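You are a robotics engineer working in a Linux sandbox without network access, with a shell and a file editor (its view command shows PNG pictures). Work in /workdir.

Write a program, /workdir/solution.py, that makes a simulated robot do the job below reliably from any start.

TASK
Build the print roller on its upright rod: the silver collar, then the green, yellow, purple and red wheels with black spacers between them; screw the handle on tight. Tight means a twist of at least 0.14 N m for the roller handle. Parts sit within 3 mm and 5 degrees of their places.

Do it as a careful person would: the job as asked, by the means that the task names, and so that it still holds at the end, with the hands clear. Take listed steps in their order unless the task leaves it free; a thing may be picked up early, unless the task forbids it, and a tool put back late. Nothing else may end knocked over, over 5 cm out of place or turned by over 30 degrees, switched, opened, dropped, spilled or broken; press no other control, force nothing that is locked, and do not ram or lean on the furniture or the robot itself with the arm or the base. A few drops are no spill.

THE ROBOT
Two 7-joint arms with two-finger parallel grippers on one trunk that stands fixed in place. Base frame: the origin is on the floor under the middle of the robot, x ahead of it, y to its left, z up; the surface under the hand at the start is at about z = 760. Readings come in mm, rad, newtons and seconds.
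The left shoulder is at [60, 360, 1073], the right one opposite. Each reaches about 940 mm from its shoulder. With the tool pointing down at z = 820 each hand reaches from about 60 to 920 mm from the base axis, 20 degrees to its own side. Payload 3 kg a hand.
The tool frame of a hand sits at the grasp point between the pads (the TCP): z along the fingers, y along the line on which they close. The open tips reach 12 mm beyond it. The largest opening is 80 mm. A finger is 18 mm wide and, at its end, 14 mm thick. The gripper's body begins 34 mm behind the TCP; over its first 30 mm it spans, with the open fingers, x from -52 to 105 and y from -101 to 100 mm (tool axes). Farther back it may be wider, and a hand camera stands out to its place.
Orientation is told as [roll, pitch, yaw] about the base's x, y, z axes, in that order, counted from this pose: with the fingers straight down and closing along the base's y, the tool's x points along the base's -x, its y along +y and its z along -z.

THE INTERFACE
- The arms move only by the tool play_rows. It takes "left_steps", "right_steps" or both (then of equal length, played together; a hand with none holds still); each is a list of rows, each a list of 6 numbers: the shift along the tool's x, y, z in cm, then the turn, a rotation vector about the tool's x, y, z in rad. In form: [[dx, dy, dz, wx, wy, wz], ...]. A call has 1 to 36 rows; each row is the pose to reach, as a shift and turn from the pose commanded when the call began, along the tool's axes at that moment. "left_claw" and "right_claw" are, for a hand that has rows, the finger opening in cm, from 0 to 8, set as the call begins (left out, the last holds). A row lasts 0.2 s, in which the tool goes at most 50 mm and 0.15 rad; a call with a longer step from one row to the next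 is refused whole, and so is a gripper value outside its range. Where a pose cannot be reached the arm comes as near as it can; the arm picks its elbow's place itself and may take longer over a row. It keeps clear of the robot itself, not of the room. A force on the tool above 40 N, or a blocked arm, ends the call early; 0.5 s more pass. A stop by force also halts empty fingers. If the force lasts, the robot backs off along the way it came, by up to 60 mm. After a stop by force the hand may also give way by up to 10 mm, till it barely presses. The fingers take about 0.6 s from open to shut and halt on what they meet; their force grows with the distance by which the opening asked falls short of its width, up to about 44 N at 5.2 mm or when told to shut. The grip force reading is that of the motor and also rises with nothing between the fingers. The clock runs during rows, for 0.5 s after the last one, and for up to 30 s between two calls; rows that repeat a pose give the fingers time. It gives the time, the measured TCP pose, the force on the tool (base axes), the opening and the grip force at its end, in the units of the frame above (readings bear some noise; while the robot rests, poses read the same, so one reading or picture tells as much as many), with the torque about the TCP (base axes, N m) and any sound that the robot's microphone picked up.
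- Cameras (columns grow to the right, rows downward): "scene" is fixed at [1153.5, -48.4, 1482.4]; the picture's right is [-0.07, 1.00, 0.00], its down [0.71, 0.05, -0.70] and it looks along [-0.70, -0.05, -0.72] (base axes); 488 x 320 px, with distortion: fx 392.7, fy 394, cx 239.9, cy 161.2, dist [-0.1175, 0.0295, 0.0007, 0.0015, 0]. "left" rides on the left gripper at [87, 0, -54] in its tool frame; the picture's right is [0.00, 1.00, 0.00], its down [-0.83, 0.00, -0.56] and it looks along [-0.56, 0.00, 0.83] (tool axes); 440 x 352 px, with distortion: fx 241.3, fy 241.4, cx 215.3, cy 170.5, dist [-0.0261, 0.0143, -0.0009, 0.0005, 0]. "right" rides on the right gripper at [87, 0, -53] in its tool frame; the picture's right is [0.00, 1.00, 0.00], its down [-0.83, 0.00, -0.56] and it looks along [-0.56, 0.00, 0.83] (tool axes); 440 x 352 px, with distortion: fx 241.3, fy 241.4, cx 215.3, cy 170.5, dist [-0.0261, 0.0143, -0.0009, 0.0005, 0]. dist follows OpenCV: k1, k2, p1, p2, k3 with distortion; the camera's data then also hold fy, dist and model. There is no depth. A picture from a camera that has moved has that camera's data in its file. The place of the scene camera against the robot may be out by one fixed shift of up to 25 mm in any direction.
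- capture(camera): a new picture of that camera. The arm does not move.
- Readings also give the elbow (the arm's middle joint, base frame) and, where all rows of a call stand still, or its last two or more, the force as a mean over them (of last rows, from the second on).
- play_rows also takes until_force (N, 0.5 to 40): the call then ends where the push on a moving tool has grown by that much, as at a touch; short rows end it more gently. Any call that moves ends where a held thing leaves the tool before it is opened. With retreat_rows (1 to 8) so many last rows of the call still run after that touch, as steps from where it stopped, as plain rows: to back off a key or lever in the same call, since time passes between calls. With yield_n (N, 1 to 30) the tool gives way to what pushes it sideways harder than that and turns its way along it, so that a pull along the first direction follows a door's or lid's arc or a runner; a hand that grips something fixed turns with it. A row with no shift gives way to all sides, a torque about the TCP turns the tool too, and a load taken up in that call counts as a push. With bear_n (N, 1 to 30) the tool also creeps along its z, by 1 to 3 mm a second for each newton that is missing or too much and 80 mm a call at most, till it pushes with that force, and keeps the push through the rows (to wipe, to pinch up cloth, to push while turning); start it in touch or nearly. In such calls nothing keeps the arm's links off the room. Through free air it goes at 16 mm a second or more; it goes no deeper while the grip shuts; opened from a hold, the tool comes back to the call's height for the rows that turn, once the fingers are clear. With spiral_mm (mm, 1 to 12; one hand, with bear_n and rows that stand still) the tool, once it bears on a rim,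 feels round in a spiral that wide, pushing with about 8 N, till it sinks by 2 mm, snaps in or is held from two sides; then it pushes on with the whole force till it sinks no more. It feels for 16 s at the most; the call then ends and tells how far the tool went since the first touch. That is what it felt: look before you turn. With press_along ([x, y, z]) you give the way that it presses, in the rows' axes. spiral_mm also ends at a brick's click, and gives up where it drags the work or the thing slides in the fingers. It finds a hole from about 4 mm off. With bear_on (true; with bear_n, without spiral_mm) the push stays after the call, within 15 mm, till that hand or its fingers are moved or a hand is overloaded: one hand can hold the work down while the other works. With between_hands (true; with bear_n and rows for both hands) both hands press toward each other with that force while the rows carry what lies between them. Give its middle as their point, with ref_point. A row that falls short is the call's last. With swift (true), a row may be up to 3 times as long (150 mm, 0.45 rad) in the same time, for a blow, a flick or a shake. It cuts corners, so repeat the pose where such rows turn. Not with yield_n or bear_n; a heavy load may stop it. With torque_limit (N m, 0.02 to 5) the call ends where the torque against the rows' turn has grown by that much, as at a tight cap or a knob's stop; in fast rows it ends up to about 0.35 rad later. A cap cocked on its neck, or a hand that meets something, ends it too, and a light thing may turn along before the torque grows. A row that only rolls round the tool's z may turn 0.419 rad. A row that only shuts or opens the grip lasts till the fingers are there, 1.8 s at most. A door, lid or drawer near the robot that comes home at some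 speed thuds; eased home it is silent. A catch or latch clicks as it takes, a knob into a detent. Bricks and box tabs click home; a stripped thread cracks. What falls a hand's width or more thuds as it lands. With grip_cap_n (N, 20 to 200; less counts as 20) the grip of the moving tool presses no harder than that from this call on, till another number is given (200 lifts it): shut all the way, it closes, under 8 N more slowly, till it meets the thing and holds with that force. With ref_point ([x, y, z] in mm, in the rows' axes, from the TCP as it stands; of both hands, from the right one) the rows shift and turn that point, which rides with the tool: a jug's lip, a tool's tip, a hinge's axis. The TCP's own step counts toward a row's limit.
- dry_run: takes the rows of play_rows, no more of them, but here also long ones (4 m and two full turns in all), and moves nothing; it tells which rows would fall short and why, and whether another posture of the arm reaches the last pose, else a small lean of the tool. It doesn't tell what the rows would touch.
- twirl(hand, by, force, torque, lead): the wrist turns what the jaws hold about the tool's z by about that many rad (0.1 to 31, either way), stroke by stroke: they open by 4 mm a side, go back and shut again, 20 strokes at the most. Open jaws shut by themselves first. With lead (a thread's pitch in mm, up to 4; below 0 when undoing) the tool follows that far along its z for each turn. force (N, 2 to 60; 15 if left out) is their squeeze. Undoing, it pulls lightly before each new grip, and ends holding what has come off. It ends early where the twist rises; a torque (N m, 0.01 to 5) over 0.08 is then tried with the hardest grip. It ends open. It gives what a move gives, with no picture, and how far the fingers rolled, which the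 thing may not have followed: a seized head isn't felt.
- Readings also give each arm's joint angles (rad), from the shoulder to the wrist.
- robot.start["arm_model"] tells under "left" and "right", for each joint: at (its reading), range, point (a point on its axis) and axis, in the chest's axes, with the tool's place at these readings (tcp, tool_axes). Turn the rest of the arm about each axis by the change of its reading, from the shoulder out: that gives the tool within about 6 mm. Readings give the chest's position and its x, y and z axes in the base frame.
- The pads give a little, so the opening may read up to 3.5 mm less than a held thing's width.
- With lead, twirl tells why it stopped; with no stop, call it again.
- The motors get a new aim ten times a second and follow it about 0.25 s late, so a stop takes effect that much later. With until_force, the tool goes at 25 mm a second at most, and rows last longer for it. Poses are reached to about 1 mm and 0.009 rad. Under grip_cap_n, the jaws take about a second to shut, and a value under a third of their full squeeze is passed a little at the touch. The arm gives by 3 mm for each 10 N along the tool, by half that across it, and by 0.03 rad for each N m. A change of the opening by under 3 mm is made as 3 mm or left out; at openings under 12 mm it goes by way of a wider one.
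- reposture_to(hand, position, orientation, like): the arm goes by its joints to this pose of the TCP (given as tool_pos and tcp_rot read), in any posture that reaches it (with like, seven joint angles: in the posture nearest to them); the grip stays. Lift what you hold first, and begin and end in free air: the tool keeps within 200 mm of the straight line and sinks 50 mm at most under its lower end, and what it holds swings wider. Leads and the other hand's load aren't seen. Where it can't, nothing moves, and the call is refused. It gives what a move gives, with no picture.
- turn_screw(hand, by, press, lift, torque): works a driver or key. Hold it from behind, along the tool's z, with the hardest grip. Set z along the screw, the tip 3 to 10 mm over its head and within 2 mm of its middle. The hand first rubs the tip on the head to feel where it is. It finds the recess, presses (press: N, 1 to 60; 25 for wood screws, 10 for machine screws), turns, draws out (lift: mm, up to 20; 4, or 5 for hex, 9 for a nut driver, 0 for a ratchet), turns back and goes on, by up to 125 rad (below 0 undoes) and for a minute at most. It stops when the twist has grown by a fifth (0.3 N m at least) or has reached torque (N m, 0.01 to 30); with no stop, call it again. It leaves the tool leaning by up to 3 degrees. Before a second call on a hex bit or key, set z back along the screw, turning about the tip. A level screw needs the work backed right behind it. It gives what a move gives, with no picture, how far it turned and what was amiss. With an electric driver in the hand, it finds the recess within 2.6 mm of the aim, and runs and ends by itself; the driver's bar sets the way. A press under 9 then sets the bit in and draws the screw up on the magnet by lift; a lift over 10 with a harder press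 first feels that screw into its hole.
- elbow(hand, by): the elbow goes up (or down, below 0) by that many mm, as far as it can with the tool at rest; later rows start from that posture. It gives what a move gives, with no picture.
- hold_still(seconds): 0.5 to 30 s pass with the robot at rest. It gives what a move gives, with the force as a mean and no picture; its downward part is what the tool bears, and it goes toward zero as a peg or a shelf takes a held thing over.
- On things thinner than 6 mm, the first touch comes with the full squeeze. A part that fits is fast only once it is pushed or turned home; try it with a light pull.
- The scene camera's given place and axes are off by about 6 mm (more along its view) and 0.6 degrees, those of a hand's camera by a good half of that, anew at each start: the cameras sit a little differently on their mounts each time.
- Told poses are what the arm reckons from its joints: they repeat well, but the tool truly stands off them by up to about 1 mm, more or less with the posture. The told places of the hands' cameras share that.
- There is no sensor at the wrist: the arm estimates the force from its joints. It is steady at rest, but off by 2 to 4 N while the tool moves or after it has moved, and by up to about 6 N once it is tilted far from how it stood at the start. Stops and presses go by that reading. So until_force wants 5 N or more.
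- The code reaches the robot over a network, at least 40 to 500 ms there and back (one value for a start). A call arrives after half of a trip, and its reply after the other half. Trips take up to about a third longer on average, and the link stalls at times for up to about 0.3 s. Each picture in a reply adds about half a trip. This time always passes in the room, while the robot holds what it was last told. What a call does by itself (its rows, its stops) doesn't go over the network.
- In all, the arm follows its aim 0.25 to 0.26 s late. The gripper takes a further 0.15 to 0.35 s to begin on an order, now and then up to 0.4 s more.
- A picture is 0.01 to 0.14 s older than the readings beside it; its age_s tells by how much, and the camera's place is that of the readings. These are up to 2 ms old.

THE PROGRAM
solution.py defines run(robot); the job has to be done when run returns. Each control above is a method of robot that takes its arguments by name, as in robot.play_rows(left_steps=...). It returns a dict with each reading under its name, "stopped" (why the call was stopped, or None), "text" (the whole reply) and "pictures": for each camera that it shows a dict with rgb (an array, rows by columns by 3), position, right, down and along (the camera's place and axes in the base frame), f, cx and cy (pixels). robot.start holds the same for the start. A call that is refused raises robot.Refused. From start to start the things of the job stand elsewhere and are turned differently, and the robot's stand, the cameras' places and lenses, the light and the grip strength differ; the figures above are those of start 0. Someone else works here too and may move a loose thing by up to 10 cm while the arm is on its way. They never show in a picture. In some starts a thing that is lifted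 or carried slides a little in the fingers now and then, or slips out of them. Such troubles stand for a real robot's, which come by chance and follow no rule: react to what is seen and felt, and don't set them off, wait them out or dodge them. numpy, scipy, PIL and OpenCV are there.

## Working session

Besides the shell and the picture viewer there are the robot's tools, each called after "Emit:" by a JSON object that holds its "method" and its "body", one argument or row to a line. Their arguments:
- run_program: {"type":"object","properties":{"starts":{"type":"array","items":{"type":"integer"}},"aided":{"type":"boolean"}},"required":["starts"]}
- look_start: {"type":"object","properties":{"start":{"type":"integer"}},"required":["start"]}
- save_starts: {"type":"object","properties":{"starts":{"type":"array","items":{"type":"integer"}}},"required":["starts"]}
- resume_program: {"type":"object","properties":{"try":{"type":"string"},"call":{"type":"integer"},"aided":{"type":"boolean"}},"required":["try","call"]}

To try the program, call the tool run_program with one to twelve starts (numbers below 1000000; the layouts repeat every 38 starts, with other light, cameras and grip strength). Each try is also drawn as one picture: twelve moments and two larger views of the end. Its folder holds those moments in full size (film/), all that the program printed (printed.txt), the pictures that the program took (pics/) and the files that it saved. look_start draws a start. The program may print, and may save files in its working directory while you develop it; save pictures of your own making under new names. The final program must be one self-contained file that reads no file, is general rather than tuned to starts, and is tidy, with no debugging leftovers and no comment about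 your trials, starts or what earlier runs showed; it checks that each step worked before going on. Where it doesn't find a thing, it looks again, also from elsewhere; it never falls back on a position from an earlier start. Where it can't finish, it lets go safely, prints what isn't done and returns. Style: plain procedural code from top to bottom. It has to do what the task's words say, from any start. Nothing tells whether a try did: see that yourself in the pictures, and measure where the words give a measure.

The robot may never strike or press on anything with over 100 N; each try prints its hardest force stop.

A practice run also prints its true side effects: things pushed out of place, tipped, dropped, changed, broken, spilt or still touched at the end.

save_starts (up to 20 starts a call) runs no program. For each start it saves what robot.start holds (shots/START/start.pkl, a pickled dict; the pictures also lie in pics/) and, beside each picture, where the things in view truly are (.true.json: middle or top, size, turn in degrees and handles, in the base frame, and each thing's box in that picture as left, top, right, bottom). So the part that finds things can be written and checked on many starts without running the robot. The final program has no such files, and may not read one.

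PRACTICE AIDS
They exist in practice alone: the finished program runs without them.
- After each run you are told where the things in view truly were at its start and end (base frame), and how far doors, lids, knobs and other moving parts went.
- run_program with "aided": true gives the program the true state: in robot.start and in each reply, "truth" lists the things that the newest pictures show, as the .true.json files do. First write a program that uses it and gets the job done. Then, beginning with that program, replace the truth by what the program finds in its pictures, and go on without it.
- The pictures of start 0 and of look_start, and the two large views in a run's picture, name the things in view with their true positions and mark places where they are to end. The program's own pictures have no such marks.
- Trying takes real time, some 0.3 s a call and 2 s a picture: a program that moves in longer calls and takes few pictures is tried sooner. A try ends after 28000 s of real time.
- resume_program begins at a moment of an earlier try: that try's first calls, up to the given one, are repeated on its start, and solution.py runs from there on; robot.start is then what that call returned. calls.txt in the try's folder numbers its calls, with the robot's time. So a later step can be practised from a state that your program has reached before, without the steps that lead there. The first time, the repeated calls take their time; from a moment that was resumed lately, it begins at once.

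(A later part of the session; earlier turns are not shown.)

```bash
cd /workdir; ls; ls dev src; cat dev/probe48.py; cat dev/build.sh; cat dev/shim.py; md5sum solution.py dev/final_045.py; wc -l src/*.py
```

```text
dev
pics
runs
shots
solution.py
src
start0
dev:
aided_main.py
build.sh
cam.py
collect.py
data.py
det.py
exp42.py
exp_main.py
expdrag.py
expnudge.py
expoblique.py
expshort.py
final_036.py
final_045.py
kin.py
lib0.py
mont.py
pl.py
probe47.py
probe48.py
push.py
shim.py
show.py
src_018
src_020
src_023
src_026
src_029
src_029b
src_034
src_035
src_036
src_039
src_040
src_043
src_044
src_045
summ.py

src:
10_head.py
20_motion.py
30_vision.py
35_find.py
40_plan.py
50_main.py


def run(robot):
    state.clear()
    state.update(robot=robot, built=ORDER[:8], parts=[], failed=[], chest=robot.start["chest position"], arms=robot.start["arm_model"])
    state["arms"] = {h: {"point": [np.array([60.0, SIDE[h] * 360.0, 0.0])]} for h in SIDE}
    take_readings(robot.start)
    state["board"] = np.array([575.0, 50.0]), 0.0
    state["rod"] = np.array([645.0, 50.0, ROD_TOP])
    state["area"] = grid(state["board"][0] + [50, 0], (240, 540))
    state["on_table"] = np.ones(state["area"].shape[:2], np.uint8)
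    state["clutter"] = np.zeros((*state["on_table"].shape, 3), np.float32)
    held = state["right"]["held"] = {"kind": "handle", "offset": np.array([-11.0, 0, 7.0]), "axis": np.array([np.sin(1.29), 0, -np.cos(1.29)])}
    if MODE == "stuck":
        globals()["straighten"] = lambda *a: False
        globals()["BOARD_"] = BOARD
    set_down("right", held)
    if MODE != "stuck":
        add("handle"); state["built"].append("handle"); print("twist", screw_handle())
    let_go()
MODE = "free"
#!/bin/bash
cd /workdir; cat "$@" > solution.py; python3 -c "import solution"


# ---- development only
import pickle as _pk, time as _tm, sys as _sys, traceback as _tb
_F=None
def _p(*a):
    global _F
    _F=_F or open('dbg.txt','w'); print(*a,file=_F,flush=True)
def _where():
    f=_sys._getframe(2); n=[]
    while f:
        c=f.f_code.co_name
        if c[0] not in '_<' and c not in('play','move','look','run','f','w','travel') and f.f_globals is globals(): n.append(c)
        f=f.f_back
    return '<'.join(n[:3])
_r=lambda v,k=1:np.round(np.asarray(v,float),k).tolist()
class _Log:
    def __init__(s,robot):
        s.r=robot; s.Refused=robot.Refused; s.start=robot.start; s.log=[]; s.truth=robot.start.get('truth') or []; s.last=robot.start; s.n=0
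    def _read(s,r): return {k:v for k,v in r.items() if k not in('pictures','truth','arm_model','text')}
    def __getattr__(s,name):
        def f(**kw):
            s.n+=1; tag=_where()
            r=getattr(s.r,name)(**kw)
            if name=='capture':
                s.truth=r.get('truth') or []
                c=kw['camera']; s.log.append(dict(tag=tag,n=s.n,cam=c,pic=dict(r['pictures'][c]),truth=r.get('truth'),read=s._read(s.last),
                    state=_pk.dumps({k:v for k,v in state.items() if k not in('robot','area','on_table','reply','clutter')})))
                _p(' #%d pic%d'%(s.n,len(s.log)-1),c,tag)
            elif name!='dry_run':
                s.last=r
                h=kw.get('hand') or ('left' if 'left_steps' in kw else 'right')
                extra=[l[:150] for l in r['text'].split('\n') if l.split(':')[0] not in r or l.startswith(('fingers','strokes','sound','heard'))]
                extra=[l for l in extra if not l.startswith('stopped')]
                _p('  #%d t%.0f'%(s.n,r['clock']),h[0],tag,r[h+'_tool_pos'],_r(r[h+'_tcp_rot'],2),'F',r[h+'_ft_force'],'Tz',r[h+'_wrist_torque'][2],r[OTHER[h]+'_wrist_torque'][2],'gap',r[h+'_finger_gap'],'J',_r(r[h+'_joint angles'],2),('STOP '+r['stopped'][:130]) if r['stopped'] else '',extra or '')
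            return r
        return f
def _true(kind,p):
    T=[t for t in state['robot'].truth if t['name']=={'collar':'collar','spacer':'spacer ring','handle':'roller handle','rod':'roller rod'}.get(kind,'print wheel')]
    if not T: return 'no truth'
    t=min(T,key=lambda t:np.linalg.norm(np.array(t['centre'])-p)); return 'err %s tilt %s'%(_r(p-t['centre']),t['tilt'])
def _wrap(name,after):
    g=globals()[name]
    def w(*a,**k):
        r=g(*a,**k); after(r,*a,**k); return r
    globals()[name]=w
_wrap('move',lambda r,h,*g,**k:r=='fell short' and _p('SHORT',h,_r(g[-1],2),_r(pose_of(h),2)))
_wrap('calibrate',lambda r,h,p:_p('CAL',h,_r(r,2),_r(state[h].get('mount',0))))
_wrap('measure_rod',lambda r,*a:_p('ROD',r,_r(state['rod']),_true('rod',state['rod']-[0,0,102])))
_wrap('note_parts',lambda r,v:_p('PARTS',' '.join('%s%.2f(%.0f,%.0f)'%(p['kind'][0],p['score'],*p['centre'][:2]) for p in state['parts'])))
_wrap('choose_plan',lambda g,*a:_p('GRIP' if 'moved' not in g else ('NUDGE to %s' if 'push' in g else 'DRAG to %s')%_r(g['moved']['centre']),g['part']['kind'],g['hand'],_r(g['pose'],2),'clear %.1f score %.2f'%(g['clear'],g['part']['score']),_r(g['part']['axis'],2),_true(g['part']['kind'],g['part']['centre'])))
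_wrap('measure_held',lambda r,h,held,v:_p('HELD',held['kind'],r,_r(held['offset']),'pitch %.0f'%np.degrees(upright_pitch(held['axis'])),'tilt %.0f'%np.degrees(np.arccos((state[h]['axes']@held['axis'])[2])),_true(held['kind'],pose_of(h)[:3]+state[h]['axes']@held['offset'])))
_wrap('tops_the_stack',lambda r,h,k:_p('TOP',k,r is not None and (_r(r),_true(k,r))))
_wrap('plan_rest',lambda r,*a:_p('REST',_r(r,2)))
_wrap('handle_middle',lambda r,h:_p('HANDLE',_r(r),_true('handle',r),[(t['name'],t['yaw'],t['foot_top_z']) for t in state['robot'].truth if t['name'] in('roller handle','roller rod')]))
_wrap('stroke_handle',lambda r,*a:_p('STROKE',_r(r,2),_r(a[-1],2)))
_wrap('twist_between',lambda r,*a:_p('TWIST',_r(r,2)))
_wrap('turn_till_tight',lambda r,*a:_p('TURNED',r))
def _trace(name):
    g=globals()[name]
    def w(*a,**k):
        try: return g(*a,**k)
        except Exception:
            _p('EXC',_tb.format_exc()[-900:]); raise
    globals()[name]=w
for _n in ('survey','clear_the_way','add','screw_handle','let_go'): _trace(_n)
_run=run
def run(robot):
    robot=_Log(robot); t0=_tm.time()
    try: _run(robot)
    finally:
        _pk.dump(robot.log,open('log.pkl','wb')); print('real %.0f s, cpu %.0f s, %d pictures'%(_tm.time()-t0,_tm.process_time(),len(robot.log)))
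403846a2b45cc9030939b4562b1a5afe  solution.py
ea68edecbdaeeadbccb93354a151ae72  dev/final_045.py
   55 src/10_head.py
  188 src/20_motion.py
  144 src/30_vision.py
  332 src/35_find.py
  336 src/40_plan.py
  462 src/50_main.py
 1517 total
```

```bash
cd /workdir; diff -ru dev/src_045 src
```

```text
diff -ru dev/src_045/20_motion.py src/20_motion.py
--- dev/src_045/20_motion.py	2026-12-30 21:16:55.875809123 +0000
+++ src/20_motion.py	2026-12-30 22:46:28.794726242 +0000
@@ -149,8 +149,11 @@
     return True
 
 
-def park(hand):
-    """Take a hand to its side of the table and straighten its arm; one with a joint at its end tries lower down."""
+def get_aside(hand):
+    """Take a hand to its side of the table and straighten its arm. Tells whether it got there.
+
+    An arm with a joint at its end tries lower down; one that cannot rise feels its way out sideways.
+    """
     place = np.array([480.0, SIDE[hand] * 450.0, TRAVEL + 70])
     parked = np.r_[place, outward_yaw(hand, place), LEAN]
     for lower in (0, 0, 70, 150):
@@ -159,10 +162,17 @@
             travel(hand, goal, max(goal[2], TRAVEL))
         aside = np.linalg.norm((goal - pose_of(hand))[:2]) < 20
         if aside and np.abs(joints_of(hand) - PARKED_JOINTS).max() < 0.75 and not lower:
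-            return
+            return True
         if (aside or pose_of(hand)[2] > TRAVEL + 50) and straighten(hand, parked):
-            return
-    if not aside:
+            return True
+    if aside or pose_of(hand)[2] < BOARD + 75:
+        return aside
+    slide(hand, [0, place[1] - pose_of(hand)[1], 0], step=12, until_force=8)
+    return abs(place[1] - pose_of(hand)[1]) < 120 and straighten(hand, parked)
+
+
+def park(hand):
+    if not get_aside(hand):
         raise Stuck(f"the {hand} arm cannot be taken aside")
 
 
diff -ru dev/src_045/35_find.py src/35_find.py
--- dev/src_045/35_find.py	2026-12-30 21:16:55.875848453 +0000
+++ src/35_find.py	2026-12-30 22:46:28.797150662 +0000
@@ -164,13 +164,18 @@
     return judged(view, kind, *max(fits, key=lambda found: found[2]))
 
 
+def lying(axis):
+    """The axis of the handle as it lies pointing this way; its flange raises the end with the bore."""
+    return unit(unit(axis * [1, 1, 0]) - 0.06 * UP)
+
+
 def fit_handle(view, centre, axis):
     """Fit the handle near a place: standing, or lying either way along a direction."""
     shape, height = SHAPE["handle"], np.interp(beyond_board(centre)[0].max(), [0, 25], [BOARD + 14, TABLE + 15])
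     fits = [fit([view], shape, raised(view, centre, SIZE["handle"][1] / 2), UP, 6.0, colour="handle", rounds=3)]
     if axis[2] < 0.9:
-        fits += [fit([view], shape, np.r_[centre[:2], height], unit(way * axis * [1, 1, 0] - 0.06 * UP), 4.0, 2.0,
-                     (0.08, 0.04), "handle", rounds=2) for way in (1, -1)]
+        fits += [fit([view], shape, np.r_[centre[:2], height], lying(way * axis), 4.0, 2.0, (0.08, 0.04), "handle",
+                     rounds=2) for way in (1, -1)]
     return max((judged(view, "handle", *found) for found in fits), key=lambda part: part["score"])
 
 
diff -ru dev/src_045/50_main.py src/50_main.py
--- dev/src_045/50_main.py	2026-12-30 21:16:55.876162903 +0000
+++ src/50_main.py	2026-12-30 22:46:28.797920542 +0000
@@ -233,21 +233,24 @@
 
 
 def set_down(hand, held):
-    """Put a part on a free spot of the board: upright if the hand can, else lying and pointing a handier way."""
+    """Put a part on a free spot of the board: upright if the hand can, else lying and pointing a handier way.
+
+    A hand that cannot get there lowers the part where it is, till it touches.
+    """
     kind, pitch = held["kind"], upright_pitch(held["axis"])
     if kind != "handle":
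         pitch = np.clip(pitch, PITCHES[-1], 1.5 * LEAN)
     else:
         pitch = min(pitch, STANDING_PITCH + 0.05) if 0 < pitch < STANDING_PITCH + 0.15 else pose_of(hand)[4]
     pose = plan_rest(hand, held, pitch)
-    if go_over(hand, pose, TRAVEL + 45) == FELL_SHORT:
-        park(hand)
+    if go_over(hand, pose, TRAVEL + 45) == FELL_SHORT and get_aside(hand):
         go_over(hand, pose, pose_of(hand)[2])
     if holds(hand, kind, held["axis"]):
-        slide(hand, (pose[2] - 6 - pose_of(hand)[2]) * UP, step=6, until_force=6)
+        lowest = pose[2] - 6 if np.linalg.norm(pose[:3] - pose_of(hand)[:3]) < 40 else TABLE + 12
+        slide(hand, (lowest - pose_of(hand)[2]) * UP, step=6, until_force=6)
         axes = state[hand]["axes"]
         centre, axis = pose_of(hand)[:3] + axes @ held["offset"], axes @ held["axis"]
-        part = {"kind": kind, "axis": UP if axis[2] > 0.8 else axis, "score": 0.6}
+        part = {"kind": kind, "axis": UP if axis[2] > 0.8 else lying(axis), "score": 0.6}
         state["parts"].append({**part, "centre": np.r_[centre[:2], BOARD + extent(part)]})
     withdraw(hand)
 
```

Emit:
{"method": "resume_program", "body": {
  "try": "045_start273",
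  "call": 197,
  "aided": true
}}

```text
start 273: the program ran to its end; ended at 668 s after 127 calls; force stops 0; side effects: none; picture: runs/048_start273/film.png
truly, at the start (base frame, mm): collar middle [535.0, -145.0, 774.0], turned -90.0 degrees; print wheel middle [645.0, -150.0, 779.0], turned -90.0 degrees; spacer ring middle [544.0, 140.0, 774.0], turned 67.0 degrees; print wheel middle [629.0, 283.0, 779.0], turned -122.0 degrees; spacer ring middle [599.0, -222.0, 774.0], turned -176.0 degrees; print wheel middle [645.0, -60.0, 779.0], turned -90.0 degrees; spacer ring middle [496.0, 17.0, 774.0], turned 110.0 degrees; print wheel middle [620.0, 165.0, 779.0], turned -45.0 degrees; roller handle middle [678.0, -219.0, 783.0], turned -17.0 degrees; roller rod middle [645.0, 50.0, 870.0], turned -90.0 degrees; roller work board middle [575.0, 50.0, 782.0], turned -90.0 degrees; bottle cap middle [770.0, 250.0, 766.0], turned -90.0 degrees; spare mixing cup middle [810.0, -255.0, 775.0], turned -50.0 degrees; paint jar lid middle [840.0, 265.0, 765.0], turned -70.0 degrees; round paintbrush middle [822.0, -350.0, 771.0], turned 0.0 degrees; violet paint jar middle [805.0, 33.0, 779.0], turned -98.0 degrees
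truly, at the end (base frame, mm): print wheel middle [645.0, 50.0, 859.0], turned -23.0 degrees; print wheel middle [645.0, 50.0, 889.0], turned -141.0 degrees; print wheel middle [645.0, 50.0, 919.0], turned -93.0 degrees; print wheel middle [646.0, 50.0, 949.0], turned -45.0 degrees; roller handle middle [645.0, 50.0, 995.0], turned -85.0 degrees; sponge middle [780.0, -510.0, 776.0]; blank drawing sheet middle [795.0, 435.0, 760.0], its own corners [[714.0, 534.0, 760.0], [729.0, 325.0, 760.0], [876.0, 335.0, 760.0], [862.0, 545.0, 760.0]], 100% lying open
twist 0.37500000000000006
real 1180 s, cpu 11 s, 10 pictures
```

```bash
cd /workdir; cat src/10_head.py src/20_motion.py
```

```text
"""Build the print roller: thread collar, wheels and spacers on the rod, then screw the handle on tight.

Lengths are in mm and angles in rad, in the base frame. A hand's pose is [x, y, z, yaw, pitch]: the jaws
close along a level line, and a positive pitch swings the fingers toward the hand camera's side.
"""
import cv2
import numpy as np
from scipy.spatial.transform import Rotation

UP = np.array([0.0, 0.0, 1.0])
TABLE = 760.0
BOARD = TABLE + 9
BOARD_HALF = np.array([118.0, 280.0])
ROD_OFFSET = 70.0
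HOLDER_RADIUS, HOLDER_TOP = 35.0, BOARD + 36
CLUTTER_TOPS = TABLE + np.array([19.0, 33.0, 50.0])
FLANGE_TOP = BOARD + 70
ROD_TOP = BOARD + 203
TRAVEL = ROD_TOP + 40
LEAN = np.radians(30)
HOVER = 45.0
YAWS = np.radians(np.arange(-180, 180, 8))
PITCHES = np.radians([43, 30, 24, 15, 0, -12, -23])
DRAG_PITCHES = np.radians([12, 22, 26, 30, 40])
STANDING_PITCH = np.radians(74)
THREAD_LEAD, THREAD_TURNS = 1.25, 4
FREE_TURN = 2 * np.pi * (THREAD_TURNS - 0.15)
# The twist to be felt in N m: the 0.14 asked for and a margin.
TIGHT = 0.2
PARKED_JOINTS = [0.0, -0.6, -0.2, 2.75, -0.5, 0.5, -2.5]
FELL_SHORT = "fell short"
SIDE = {"left": 1, "right": -1}
OTHER = {"left": "right", "right": "left"}

WHEELS = ("green", "yellow", "purple", "red")
# The radius and the length of each part.
SIZE = {"collar": (19.0, 10.0), "spacer": (14.0, 10.0), **dict.fromkeys(WHEELS, (26.5, 20.0)), "handle": (13.0, 70.0)}
# What the camera sees of each part: turned sections along its axis as (radius, bore, from, to).
SHAPE = {"collar": [(18.8, 4.5, -5, 5)],
         "spacer": [(13.7, 4.6, -5, 5)],
         **dict.fromkeys(WHEELS, [(24.7, 4.3, -10, 10)]),
         "handle": [(16.3, 4.3, -35, -31), (13.0, 0, -31, 34)]}
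HELD_SHAPE = {**SHAPE, "collar": [(18.8, 4.5, 3.5, 4.5)], **dict.fromkeys(WHEELS, [(24.7, 4.3, 9, 10)])}
ROD_TIP = [(3.3, 0, -0.1, 0), (4.0, 0, -1.1, -1)]
ORDER = ["collar", "green", "spacer", "yellow", "spacer", "purple", "spacer", "red", "handle"]

PAD_CORNERS = np.array([[9.0, 9.3, 9.5], [9.0, -1.3, 9.4], [9.0, 9.3, -4.6], [-9.0, 8.5, -5.2], [-9.0, 1.1, -5.0]])
CELL = 1.5
RANDOM = np.random.default_rng(1)

state = {}


class Stuck(Exception):
    """The job cannot be carried on."""


# ---------------------------------------------------------------- moving

def unit(v):
    return v / np.linalg.norm(v, axis=-1, keepdims=True)


def wrap(angle):
    return (angle + np.pi) % (2 * np.pi) - np.pi


def heading(angle):
    return np.array([np.cos(angle), np.sin(angle), 0.0])


def circle(radius):
    return radius * np.array([heading(angle) for angle in YAWS])


def tool_axes(yaw, pitch, roll=0.0):
    """The tool's x, y and z as columns."""
    return Rotation.from_euler("xyz", [roll, pitch, yaw]).as_matrix() * [-1, 1, -1]


def take_readings(reply):
    state["reply"] = reply
    for hand in SIDE:
        roll, pitch, yaw = reply[hand + "_tcp_rot"]
        axes = tool_axes(yaw, pitch, roll)
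        before = state[hand]["pose"][3] if hand in state else 0.0
        yaw = before + wrap(np.arctan2(-axes[0, 1], axes[1, 1]) - before)
        pose = np.r_[reply[hand + "_tool_pos"], yaw, np.arctan2(axes[2, 0], -axes[2, 2])]
        state.setdefault(hand, {}).update(pose=pose, axes=axes, gap=reply[hand + "_finger_gap"],
                                          force=np.array(reply[hand + "_ft_force"]))
    return reply


def pose_of(hand):
    return state[hand]["pose"].copy()


def shifted(pose, shift):
    return np.r_[pose[:3] + shift, pose[3:]]


def shoulder(hand):
    return np.array(state["chest"]) + state["arms"][hand]["point"][0]


def bearing(hand, point):
    away = point[:2] - shoulder(hand)[:2]
    return np.arctan2(away[1], away[0])


def outward_yaw(hand, point):
    """The yaw at which a leaning hand points away from its shoulder, and so reaches farthest."""
    return bearing(hand, point) - SIDE[hand] * 2.9


def spare_reach(hand, pose):
    """By how much the wrist stays short of the stretched arm."""
    along = tool_axes(*pose[3:])[:, 2]
    arm = pose[:3] - 207 * along - shoulder(hand)
    across = np.linalg.norm(np.cross(arm, along))
    return 715 - np.hypot(across - 88, arm @ along)


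def within_reach(hand, pose):
    """The pose, drawn toward the shoulder if the arm is too short for it."""
    for _ in range(3):
        pose = shifted(pose, -max(0.0, 8 - spare_reach(hand, pose)) * heading(bearing(hand, pose)))
    return pose


def play(hand, rows, claw=None, **options):
    if claw is not None:
        options[hand + "_claw"] = float(np.clip(claw, 0, 80)) / 10
    rows = [[float(v) for v in row] for row in rows]
    return take_readings(state["robot"].play_rows(**{hand + "_steps": rows}, **options))["stopped"]


def move(hand, *goals, turn=0.12, claw=None, **options):
    """Go through the poses in straight lines. Gives the reason if the arm was stopped on the way."""
    path, last = [], pose_of(hand)
    for goal in goals:
        change = goal - last
        count = int(max(np.linalg.norm(change[:3]) / 42, np.hypot(*change[3:]) / turn)) + 1
        path += [last + change * k / count for k in range(1, count + 1)]
        last = goal
    for first in range(0, len(path), 22):
        origin, axes = pose_of(hand)[:3], state[hand]["axes"]
        poses = path[first:first + 22]
        rows = [np.r_[(pose[:3] - origin) @ axes / 10, Rotation.from_matrix(axes.T @ tool_axes(*pose[3:])).as_rotvec()]
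                for pose in poses]
        stopped = play(hand, rows, claw, **options)
        left = poses[-1] - pose_of(hand)
        if stopped or np.linalg.norm(left[:3]) > 7 or np.hypot(*left[3:]) > 0.025:
            return stopped or FELL_SHORT
    return None


def slide(hand, shift, step=42.0, **options):
    """Shift the hand in a straight line without turning it."""
    count = min(36, int(np.linalg.norm(shift) / step) + 1)
    rows = [np.r_[np.asarray(shift) @ state[hand]["axes"] * k / count / 10, 0, 0, 0] for k in range(1, count + 1)]
    return play(hand, rows, **options)


def settle(hand, goal, within=0.7):
    """Go to a pose nearby and correct what is left."""
    for _ in range(3):
        left = goal - pose_of(hand)
        if np.linalg.norm(left[:3]) < within and np.abs(left[3:]).max() < 0.012:
            break
        if move(hand, goal):
            break
    return np.linalg.norm(goal[:3] - pose_of(hand)[:3]) < 2


def set_jaws(hand, opening, **options):
    play(hand, np.zeros((3, 6)), opening, **options)
    return state[hand]["gap"]


def travel(hand, goal, height=TRAVEL, claw=None):
    """Go to a pose: up, across over the rod's top, and down. Wide turns are made with the hand upright."""
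    here = pose_of(hand)
    rise, over = (shifted(pose, UP * max(0.0, height - pose[2])) for pose in (here, goal))
    across = np.linspace(rise, over, 9 if abs(goal[3] - here[3]) > 2 else 5)
    if len(across) > 5:
        across[2:-2, 4] = np.minimum(across[2:-2, 4], 0)
    across = [within_reach(hand, pose) for pose in across[int(rise[2] - here[2] < 1):]]
    return move(hand, *across, *([goal] if np.linalg.norm(goal - across[-1]) > 1 else []), claw=claw)


def joints_of(hand):
    return np.array(state["reply"][hand + "_joint angles"])


def straighten(hand, pose):
    """Go to a pose by the joints, into a plain posture with the elbow up. Tells whether there was a way."""
    try:
        take_readings(state["robot"].reposture_to(hand=hand, position=pose[:3].tolist(), like=PARKED_JOINTS,
                                                  orientation=[0.0, float(pose[4]), float(wrap(pose[3]))]))
    except state["robot"].Refused:
        return False
    state[hand]["pose"][3] = pose[3]
    return True


def get_aside(hand):
    """Take a hand to its side of the table and straighten its arm. Tells whether it got there.

    An arm with a joint at its end tries lower down; one that cannot rise feels its way out sideways.
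    """
    place = np.array([480.0, SIDE[hand] * 450.0, TRAVEL + 70])
    parked = np.r_[place, outward_yaw(hand, place), LEAN]
    for lower in (0, 0, 70, 150):
        goal = shifted(parked, -lower * UP)
        if np.linalg.norm((goal - pose_of(hand))[:3]) > 20:
            travel(hand, goal, max(goal[2], TRAVEL))
        aside = np.linalg.norm((goal - pose_of(hand))[:2]) < 20
        if aside and np.abs(joints_of(hand) - PARKED_JOINTS).max() < 0.75 and not lower:
            return True
        if (aside or pose_of(hand)[2] > TRAVEL + 50) and straighten(hand, parked):
            return True
    if aside or pose_of(hand)[2] < BOARD + 75:
        return aside
    slide(hand, [0, place[1] - pose_of(hand)[1], 0], step=12, until_force=8)
    return abs(place[1] - pose_of(hand)[1]) < 120 and straighten(hand, parked)


def park(hand):
    if not get_aside(hand):
        raise Stuck(f"the {hand} arm cannot be taken aside")


def wound_up(hand):
    """Whether the first and third joints have wound far against each other, which uses up their travel."""
    return abs(joints_of(hand)[0] - joints_of(hand)[2]) > 2.0


def make_ready(hand):
    """Get the other hand out of this one's way, and unwind this one's arm if it needs that."""
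    park(OTHER[hand])
    if wound_up(hand):
        park(hand)
```

```bash
cd /workdir; cat src/50_main.py
```

```text
# ---------------------------------------------------------------- looking round

def viewpoint(hand, place, height):
    """The pose from which a hand's camera looks straight down on a place."""
    yaw = outward_yaw(hand, place)
    return np.r_[place[:2] + 48 * heading(yaw)[:2], height, yaw, LEAN]


def look_from(hand, place, height=TRAVEL):
    make_ready(hand)
    travel(hand, within_reach(hand, viewpoint(hand, place, height)), max(height, TRAVEL), claw=80)
    return look(hand)


def nearer_hand(place):
    return "left" if place[1] > 0 else "right"


def survey_spots(stage):
    """Hands and places for looking over the table; each stage uses others."""
    spots = [[(-20, 90), (-20, 300)], [(-110, 180), (-60, 430), (110, 380), (90, 120)], [(30, 220), (-120, 40)]][stage]
    return [(hand, state["board"][0] + [x, SIDE[hand] * y]) for hand in SIDE for x, y in spots]


def survey():
    """Find the board, the rod, the loose parts and the other things on the table."""
    views = []
    for x, y in ((600, 200), (700, 120), (500, 300)):
        views += [look_from(hand, np.array([x, SIDE[hand] * y]), TRAVEL + 110) for hand in SIDE]
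        state["board"] = find_board(views)
        state["rod"] = find_rod(views) if state["board"] else None
        if state["rod"] is not None:
            break
    else:
        raise Stuck("the work board with the rod was not found")
    for hand in (nearer_hand(state["rod"]), OTHER[nearer_hand(state["rod"])]):
        if measure_rod(look_from(hand, state["rod"], ROD_TOP + 26), 4.0):
            break
    else:
        raise Stuck("the tip of the rod was not found")
    middle, turn = state["board"]
    across = heading(turn)[:2]
    state["board"] = state["rod"][:2] - np.sign((state["rod"][:2] - middle) @ across) * ROD_OFFSET * across, turn
    close_views = [look_from(*spot) for spot in survey_spots(0)]
    note_table(views + close_views)
    for view in close_views:
        note_parts(view)


def look_for(kind):
    """The loose parts of a kind; the table is searched till one is clearly seen."""
    for spot in [*survey_spots(0), *survey_spots(1), *survey_spots(2), None]:
        parts = [part for part in state["parts"] if part["kind"] == kind and (clearly_seen(part) or not spot)]
        if parts:
            return parts
        if spot:
            note_parts(look_from(*spot))
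    raise Stuck(f"the {name_of(kind)} was not found")


def name_of(kind):
    return kind if kind in ("collar", "spacer", "handle") else kind + " wheel"


# ---------------------------------------------------------------- handling the parts

def holds(hand, kind, axis=UP):
    return -5 < state[hand]["gap"] - width_of(kind, axis) < 3


def measure_held(hand, held, view):
    """Find how a part sits in the fingers now, as its offset and axis in the tool's frame.

    It may be unmoved, have slid, or have tilted too; the more it is to have moved, the better that has to fit.
    """
    tcp, axes, kind = pose_of(hand)[:3], state[hand]["axes"], held["kind"]
    colour, doubts = (kind, [0.0, 0.03, 0.05]) if kind == "handle" else (None, [0.0, 0.02, 0.12])
    fits = [fit([view], HELD_SHAPE[kind], tcp + axes @ held["offset"], axes @ held["axis"], shift, rise, (tilt, tilt),
                colour, rounds=3) for shift, rise, tilt in ((1.5, 0.8, 0.03), (4.0, 3.0, 0.03), (4.0, 3.0, 0.2))]
    centre, axis, score = fits[np.argmax([found[2] - doubt for found, doubt in zip(fits, doubts)])]
    if score > 0.25:
        held.update(offset=(centre - tcp) @ axes, axis=axis @ axes)
    return score > 0.25


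def make_room(parts):
    """Put the nearest other loose part that hems these in on a freer spot. Tells whether there was one to take."""
    kind, centres = parts[0]["kind"], np.array([part["centre"] for part in parts])
    for other in sorted(state["parts"], key=lambda other: distance_to(other, centres).min()):
        if other["kind"] != kind and distance_to(other, centres).min() < SIZE[kind][0] + 30:
            if plan_grip(other, room_around(other["centre"], other, state["built"])):
                set_down(*take(other["kind"], other["centre"]))
                return True
    return False


def choose_plan(kind, near):
    """How to take a loose part of a kind: the one nearest to a place, if that is given.

    Where there is no room for that, a part beside it is put aside or else the table is looked over again.
    """
    for spot in [*survey_spots(0), None]:
        parts = look_for(kind)
        if near is not None:
            parts = [min(parts, key=lambda part: np.linalg.norm(part["centre"] - near))]
        plan = plan_take(parts)
        if plan:
            return plan
        if spot and not make_room(parts):
            note_parts(look_from(*spot))
    raise Stuck(f"there is no room to grip the {name_of(kind)}")


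def drag(hand, pose, part, moved):
    """Press the shut fingers on a disc's top and draw it along to its new place, unless they slip off it."""
    set_jaws(hand, 0)
    if not (settle(hand, shifted(pose, 15 * UP), 1.2) and slide(hand, -24 * UP, step=5, until_force=6)):
        return
    shift = moved["centre"] - part["centre"]
    count = int(np.linalg.norm(shift) / 15) + 1
    for _ in range(count):
        down = -state[hand]["axes"][2]
        stopped = slide(hand, shift * [1, 1, 0] / count, step=3, bear_n=8, press_along=down.tolist())
        if stopped or pose_of(hand)[2] < pose[2] + shift[2] - 5:
            return
    part.update(moved)


def lower_to(hand, pose, opening):
    """Go gently down to a pose with the fingers so far open. Tells whether the hand got there."""
    if abs(state[hand]["gap"] - opening) > 3:
        set_jaws(hand, opening)
    if settle(hand, shifted(pose, 25 * UP), 1.0):
        slide(hand, pose[:3] - pose_of(hand)[:3], step=12, until_force=7)
    return np.linalg.norm(pose[:3] - pose_of(hand)[:3]) <= 3


def nudge(hand, plan):
    """Lower a finger behind a leaning disc and push it off the board's edge."""
    if lower_to(hand, plan["pose"], plan["opening"]) and not slide(hand, plan["push"], step=3, until_force=8):
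        plan["part"].update(plan["moved"])


def pinch(hand, pose, part, opening):
    """Grip a part and lift it. Gives how it sits in the fingers, or None."""
    kind = part["kind"]
    if not lower_to(hand, pose, opening):
        return None
    set_jaws(hand, 0)
    offset, axis = np.array([part["centre"] - pose_of(hand)[:3], part["axis"]]) @ state[hand]["axes"]
    if holds(hand, kind, axis):
        slide(hand, 40 * UP)
    if not holds(hand, kind, axis):
        set_jaws(hand, opening)
        return None
    if kind != "handle" and axis[2] > 0:
        axis = -axis
    held = {"kind": kind, "offset": offset * [1, 0, 1], "axis": unit(axis * [1, abs(axis[1]) > 0.7, 1])}
    state["parts"] = [other for other in state["parts"] if other is not part]
    state[hand]["held"] = held
    measure_held(hand, held, look(hand))
    return held


def hover_over(kind, near):
    """Hover over a loose part and look, till the plan for taking it holds good from there. Gives that plan."""
    plan = choose_plan(kind, near)
    for count in range(10):
        hand, centre, above = plan["hand"], plan["part"]["centre"], shifted(plan["pose"], HOVER * UP)
        for _ in range(2):
            make_ready(hand)
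            stopped = travel(hand, above, claw=plan["opening"])
            if stopped or not wound_up(hand):
                break
        if stopped:
            state["failed"].append((hand, plan["pose"]))
            park(hand)
            plan = choose_plan(kind, near)
            continue
        note_parts(look(hand))
        before, plan = plan, choose_plan(kind, near if count < 2 else centre)
        if count >= 2 and np.linalg.norm(plan["part"]["centre"] - centre) < 5:
            plan = {**before, "part": plan["part"], "pose": shifted(before["pose"], plan["part"]["centre"] - centre)}
        change = shifted(plan["pose"], HOVER * UP) - pose_of(hand)
        if plan["hand"] == hand and np.linalg.norm(change[:3]) < 15 and np.abs(change[3:]).max() < 0.3:
            return plan
    raise Stuck(f"no hand could get over the {name_of(kind)}")


def take(kind, near=None):
    """Lift a loose part of this kind. Gives the hand and how the part sits in it."""
    for _ in range(8):
        plan = hover_over(kind, near)
        hand, pose, part = plan["hand"], plan["pose"], plan["part"]
        if "push" in plan:
            nudge(hand, plan)
        elif "moved" in plan:
            drag(hand, pose, part, plan["moved"])
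        elif pinch(hand, pose, part, plan["opening"]):
            return hand, state[hand]["held"]
        state["failed"].append((hand, pose))
        slide(hand, (pose[2] + HOVER - pose_of(hand)[2]) * UP)
        near = None if near is None else part["centre"]
    raise Stuck(f"the {name_of(kind)} could not be picked up")


def turn_sideways(hand, pose, height):
    """Go to a pose with nearly level fingers; the wrist gets there by way of an upright hand."""
    over = np.r_[pose[:2] + 60 * heading(pose[3])[:2], height]
    return (travel(hand, within_reach(hand, np.r_[over, pose[3] - SIDE[hand], 0.0]), height)
            or move(hand, within_reach(hand, np.r_[over, pose[3], LEAN]), np.r_[pose[:2], height, pose[3:]], pose))


def withdraw(hand, rise=45):
    """Open the fingers and take them clear of what they held."""
    set_jaws(hand, state[hand]["gap"] + 22)
    state[hand]["held"] = None
    here = pose_of(hand)
    if here[4] < 1:
        slide(hand, rise * UP)
    else:
        back = np.r_[here[:2] + 70 * heading(here[3])[:2], here[2] + 8, here[3:]]
        high = np.r_[back[:2], TRAVEL + 70]
        move(hand, back, np.r_[high, here[3:]], within_reach(hand, np.r_[high, here[3], LEAN]),
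             within_reach(hand, np.r_[high, here[3] - SIDE[hand], 0.0]))


def go_over(hand, pose, height):
    above = shifted(pose, 20 * UP)
    return turn_sideways(hand, above, TRAVEL + 60) if pose[4] > 1 else travel(hand, above, height)


def set_down(hand, held):
    """Put a part on a free spot of the board: upright if the hand can, else lying and pointing a handier way.

    A hand that cannot get there lowers the part where it is, till it touches.
    """
    kind, pitch = held["kind"], upright_pitch(held["axis"])
    if kind != "handle":
        pitch = np.clip(pitch, PITCHES[-1], 1.5 * LEAN)
    else:
        pitch = min(pitch, STANDING_PITCH + 0.05) if 0 < pitch < STANDING_PITCH + 0.15 else pose_of(hand)[4]
    pose = plan_rest(hand, held, pitch)
    if go_over(hand, pose, TRAVEL + 45) == FELL_SHORT and get_aside(hand):
        go_over(hand, pose, pose_of(hand)[2])
    if holds(hand, kind, held["axis"]):
        lowest = pose[2] - 6 if np.linalg.norm(pose[:3] - pose_of(hand)[:3]) < 40 else TABLE + 12
        slide(hand, (lowest - pose_of(hand)[2]) * UP, step=6, until_force=6)
        axes = state[hand]["axes"]
        centre, axis = pose_of(hand)[:3] + axes @ held["offset"], axes @ held["axis"]
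        part = {"kind": kind, "axis": UP if axis[2] > 0.8 else lying(axis), "score": 0.6}
        state["parts"].append({**part, "centre": np.r_[centre[:2], BOARD + extent(part)]})
    withdraw(hand)


def stack_top():
    return FLANGE_TOP + sum(SIZE[kind][1] for kind in state["built"])


def put_on_rod(hand, held):
    """Lower a held part over the rod's tip and let it go. Tells whether it went on."""
    kind = held["kind"]
    half = SIZE[kind][1] / 2
    height = ROD_TOP + 16 + half
    for aim in [(0, 0), (0, 0), (2, 0), (-2, 0), (0, 2), (0, -2), (2, 2), (-2, -2), (2, -2), (-2, 2)]:
        over = viewpoint(hand, state["rod"], height + 20 * (kind == "handle"))
        travel(hand, over, height + 25)
        if not holds(hand, kind):
            state[hand]["held"] = None
            return False
        if np.linalg.norm((over - pose_of(hand))[:3]) > 30:
            break
        view = look(hand)
        if not (measure_rod(view, 2.0) and measure_held(hand, held, view)):
            height += 5
            continue
        yaw, pitch = pose_of(hand)[3], upright_pitch(held["axis"])
        if not ready_for_rod(held["axis"]):
            break
        pitch = pitch if abs(pitch - LEAN) > (0.03 if kind == "handle" else 0.08) else LEAN
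        bore = tool_axes(yaw, pitch) @ (held["offset"] - (half if kind == "handle" else 0) * held["axis"])
        bore[2] -= 0 if kind == "handle" else half
        touching = np.r_[state["rod"] + np.r_[aim, 0] - bore, yaw, pitch]
        if move(hand, shifted(touching, 12 * UP)) or not settle(hand, shifted(touching, 6 * UP)):
            continue
        lowest = max(ROD_TOP - depth_on_rod(held, pitch), stack_top() + 16, touching[2] - (ROD_TOP - stack_top()) + 1)
        slide(hand, (lowest - pose_of(hand)[2]) * UP, step=5, until_force=6)
        if not holds(hand, kind) or pose_of(hand)[2] < touching[2] - 3.5:
            withdraw(hand, max(45, TRAVEL - pose_of(hand)[2]))
            return True
    set_down(hand, held)
    park(hand)
    return False


def tops_the_stack(hand, kind):
    """Look down on the roller. Gives the middle of this part if it is the top one, else None."""
    seat = np.r_[state["rod"][:2], stack_top() + SIZE[kind][1] / 2 + 6 * (kind == "handle")]
    view = look_from(hand, state["rod"], max(ROD_TOP + 26, seat[2] + 60))
    centre, _, score = fit([view], SHAPE[kind], seat, UP, 2.0, 6.0, rounds=3)
    if kind == "handle":
        return centre if score > 0.3 and np.linalg.norm(centre - seat) < 12 else None
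    ring = project(view, seat + SIZE[kind][1] / 2 * UP + circle(11))
    shares = {other: sample(view["masks"][other], ring).mean() for other in [kind] + state["built"][-1:]}
    return centre if shares[kind] > 0.4 and shares[kind] >= max(shares.values()) and centre[2] < seat[2] + 25 else None


def clear_the_way():
    """Move the discs that the growing stack would shut in to a freer spot."""
    shut_in = []
    for part in state["parts"]:
        if part["kind"] != "handle" and clearly_seen(part):
            below = ORDER[:len(ORDER) - 1 - ORDER[::-1].index(part["kind"])]
            later = clear_of(plan_grip(part, room_around(part["centre"], part, below)))
            if later < 3.5 and clear_of(plan_take([part])) > later + 1.4:
                shut_in.append(part)
    for part in shut_in:
        set_down(*take(part["kind"], part["centre"]))


def add(kind):
    """Bring a part of this kind onto the rod."""
    state["failed"] = []
    for _ in range(8):
        hand, held = take(kind)
        if not ready_for_rod(held["axis"]):
            set_down(hand, held)
        elif put_on_rod(hand, held) and tops_the_stack(hand, kind) is not None:
            return
    raise Stuck(f"the {name_of(kind)} would not go on the rod")


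# ---------------------------------------------------------------- screwing the handle on

def hold_roller(hand):
    """Grip the roller's lower handle between the holder and the flange, so that the rod cannot turn."""
    for _ in range(3):
        yaw = sideways_yaw(hand, state["rod"])
        grip = np.r_[state["rod"][:2] + 2 * heading(yaw)[:2], (HOLDER_TOP + FLANGE_TOP) / 2 - 1.5, yaw, np.radians(82)]
        set_jaws(hand, 50)
        if not turn_sideways(hand, shifted(grip, 70 * heading(yaw)), TRAVEL + 70):
            settle(hand, shifted(grip, 35 * heading(yaw)))
            slide(hand, grip[:3] - pose_of(hand)[:3], step=10, until_force=8)
            if np.linalg.norm(grip[:3] - pose_of(hand)[:3]) > 2:
                slide(hand, grip[:3] - pose_of(hand)[:3], step=10, until_force=8)
            if np.linalg.norm(grip[:3] - pose_of(hand)[:3]) < 4:
                set_jaws(hand, 0)
                if holds(hand, "handle"):
                    return
        withdraw(hand)
    raise Stuck("the roller could not be held")


def handle_middle(hand):
    """Where the handle stands on the rod, seen from two places above it."""
    for height in (ROD_TOP + 95, ROD_TOP + 110):
        over, views = viewpoint(hand, state["rod"], height), []
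        for aside in (-25, 25):
            travel(hand, shifted(over, aside * heading(over[3] + np.pi / 2)), TRAVEL + 70, claw=80)
            views.append(look(hand))
        centre, _, score = fit(views, SHAPE["handle"], state["rod"] + 26 * UP, UP, 3.0, 4.0, rounds=4)
        if score > 0.3:
            return centre
    raise Stuck("the handle is not on the rod")


def twist_between(hand):
    """The twist about the rod that the two hands feel against each other."""
    return (state["reply"][hand + "_wrist_torque"][2] - state["reply"][OTHER[hand] + "_wrist_torque"][2]) / 2


def stroke_handle(hand, start, longest, turned):
    """Turn the handle by one stroke, in a grip that slips before the thread takes harm. Gives angle and twist."""
    if not settle(hand, start, 1.1):
        raise Stuck("the hand cannot reach the handle")
    set_jaws(hand, 0, grip_cap_n=26)
    if not holds(hand, "handle"):
        raise Stuck("the handle is not between the fingers")
    free = turned < FREE_TURN - 0.3
    angle = min(longest, FREE_TURN - turned) if free else 1.25
    goal = start - [0, 0, THREAD_LEAD * angle / (2 * np.pi) + 0.3, angle, 0]
    move(hand, goal, turn=0.12 if free else 0.06, torque_limit=0.45 if free else 0.3)
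    twists = []
    for _ in range(0 if free else 2):
        move(hand, pose_of(hand) - [0, 0, 0, 0.15, 0])
        twists.append(twist_between(hand))
    angle = start[3] - pose_of(hand)[3]
    set_jaws(hand, 44)
    return angle, max(twists) - twist_between(hand) if twists else 0.0


def turn_till_tight(hand, middle, turned):
    """Turn the handle till it feels tight, and by one stroke more. Gives the angle in all and the greatest twist."""
    place, facing = middle + 18 * UP, bearing(hand, middle)
    for pitch, first, last in ((0.0, 1.5, -3.1), (-LEAN / 2, 1.2, -1.2), (-LEAN, 1.0, -1.0)):
        start, end = (np.r_[place, facing + yaw, pitch] for yaw in sorted(SIDE[hand] * np.array([first, last]))[::-1])
        if min(spare_reach(hand, shifted(pose, up * UP)) for pose in (start, end) for up in (0, 40)) > 12:
            break
    aside = np.r_[place[:2] - 160 * heading(facing)[:2], TRAVEL + 75]
    over = shifted(start, 40 * UP)
    way_in = np.r_[aside, pose_of(hand)[3:]], np.r_[aside, facing, pitch], np.r_[over[:3], facing, pitch], over
    if move(hand, *way_in, claw=44):
        raise Stuck("the hand cannot reach the handle")
    most, twists = max(turned, FREE_TURN) + 2 * np.pi, [0.0]
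    for _ in range(40):
        angle, twist = stroke_handle(hand, start, start[3] - end[3], turned)
        turned += angle
        twists.append(twist)
        if twists[-2] > TIGHT or turned > most:
            break
    move(hand, np.r_[pose_of(hand)[:3], facing, pitch], np.r_[over[:3], facing, pitch], np.r_[aside, facing, pitch])
    return turned, max(twists)


def screw_handle():
    """Hold the roller with one hand and screw the handle down with the other."""
    turner = nearer_hand(state["rod"])
    make_ready(OTHER[turner])
    hold_roller(OTHER[turner])
    loose, turned = handle_middle(turner), 0.0
    for _ in range(3):
        turned, twist = turn_till_tight(turner, loose, turned)
        height = handle_middle(turner)[2]
        if twist > TIGHT and height < max(loose[2] - 2, stack_top() - SIZE["handle"][1] / 2 + 3.5):
            park(turner)
            withdraw(OTHER[turner])
            return twist
    raise Stuck("the handle did not go tight on the wheels")


def let_go():
    """Leave whatever a hand holds at rest, and take both hands away."""
    for hand in sorted(SIDE, key=lambda hand: -pose_of(hand)[2]):
        if state[hand].get("held"):
            set_down(hand, state[hand]["held"])
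        elif pose_of(hand)[2] < TRAVEL + 40:
            withdraw(hand)
        park(hand)


def run(robot):
    state.clear()
    state.update(robot=robot, arms=robot.start["arm_model"], chest=robot.start["chest position"], built=[], parts=[],
                 failed=[])
    take_readings(robot.start)
    try:
        survey()
        clear_the_way()
        for kind in ORDER:
            add(kind)
            state["built"].append(kind)
        twist = screw_handle()
        print(f"Done: the roller is built and its handle is tightened to about {twist:.2f} N m.")
    except Exception as trouble:
        left = [f"put on the {name_of(kind)}" for kind in ORDER[len(state["built"]):]] + ["screw the handle tight"]
        print(f"Stopped: {trouble}. Not done: {', '.join(left)}.")
    try:
        let_go()
    except (Stuck, robot.Refused) as trouble:
        print(f"The hands could not be taken clear: {trouble}.")
```

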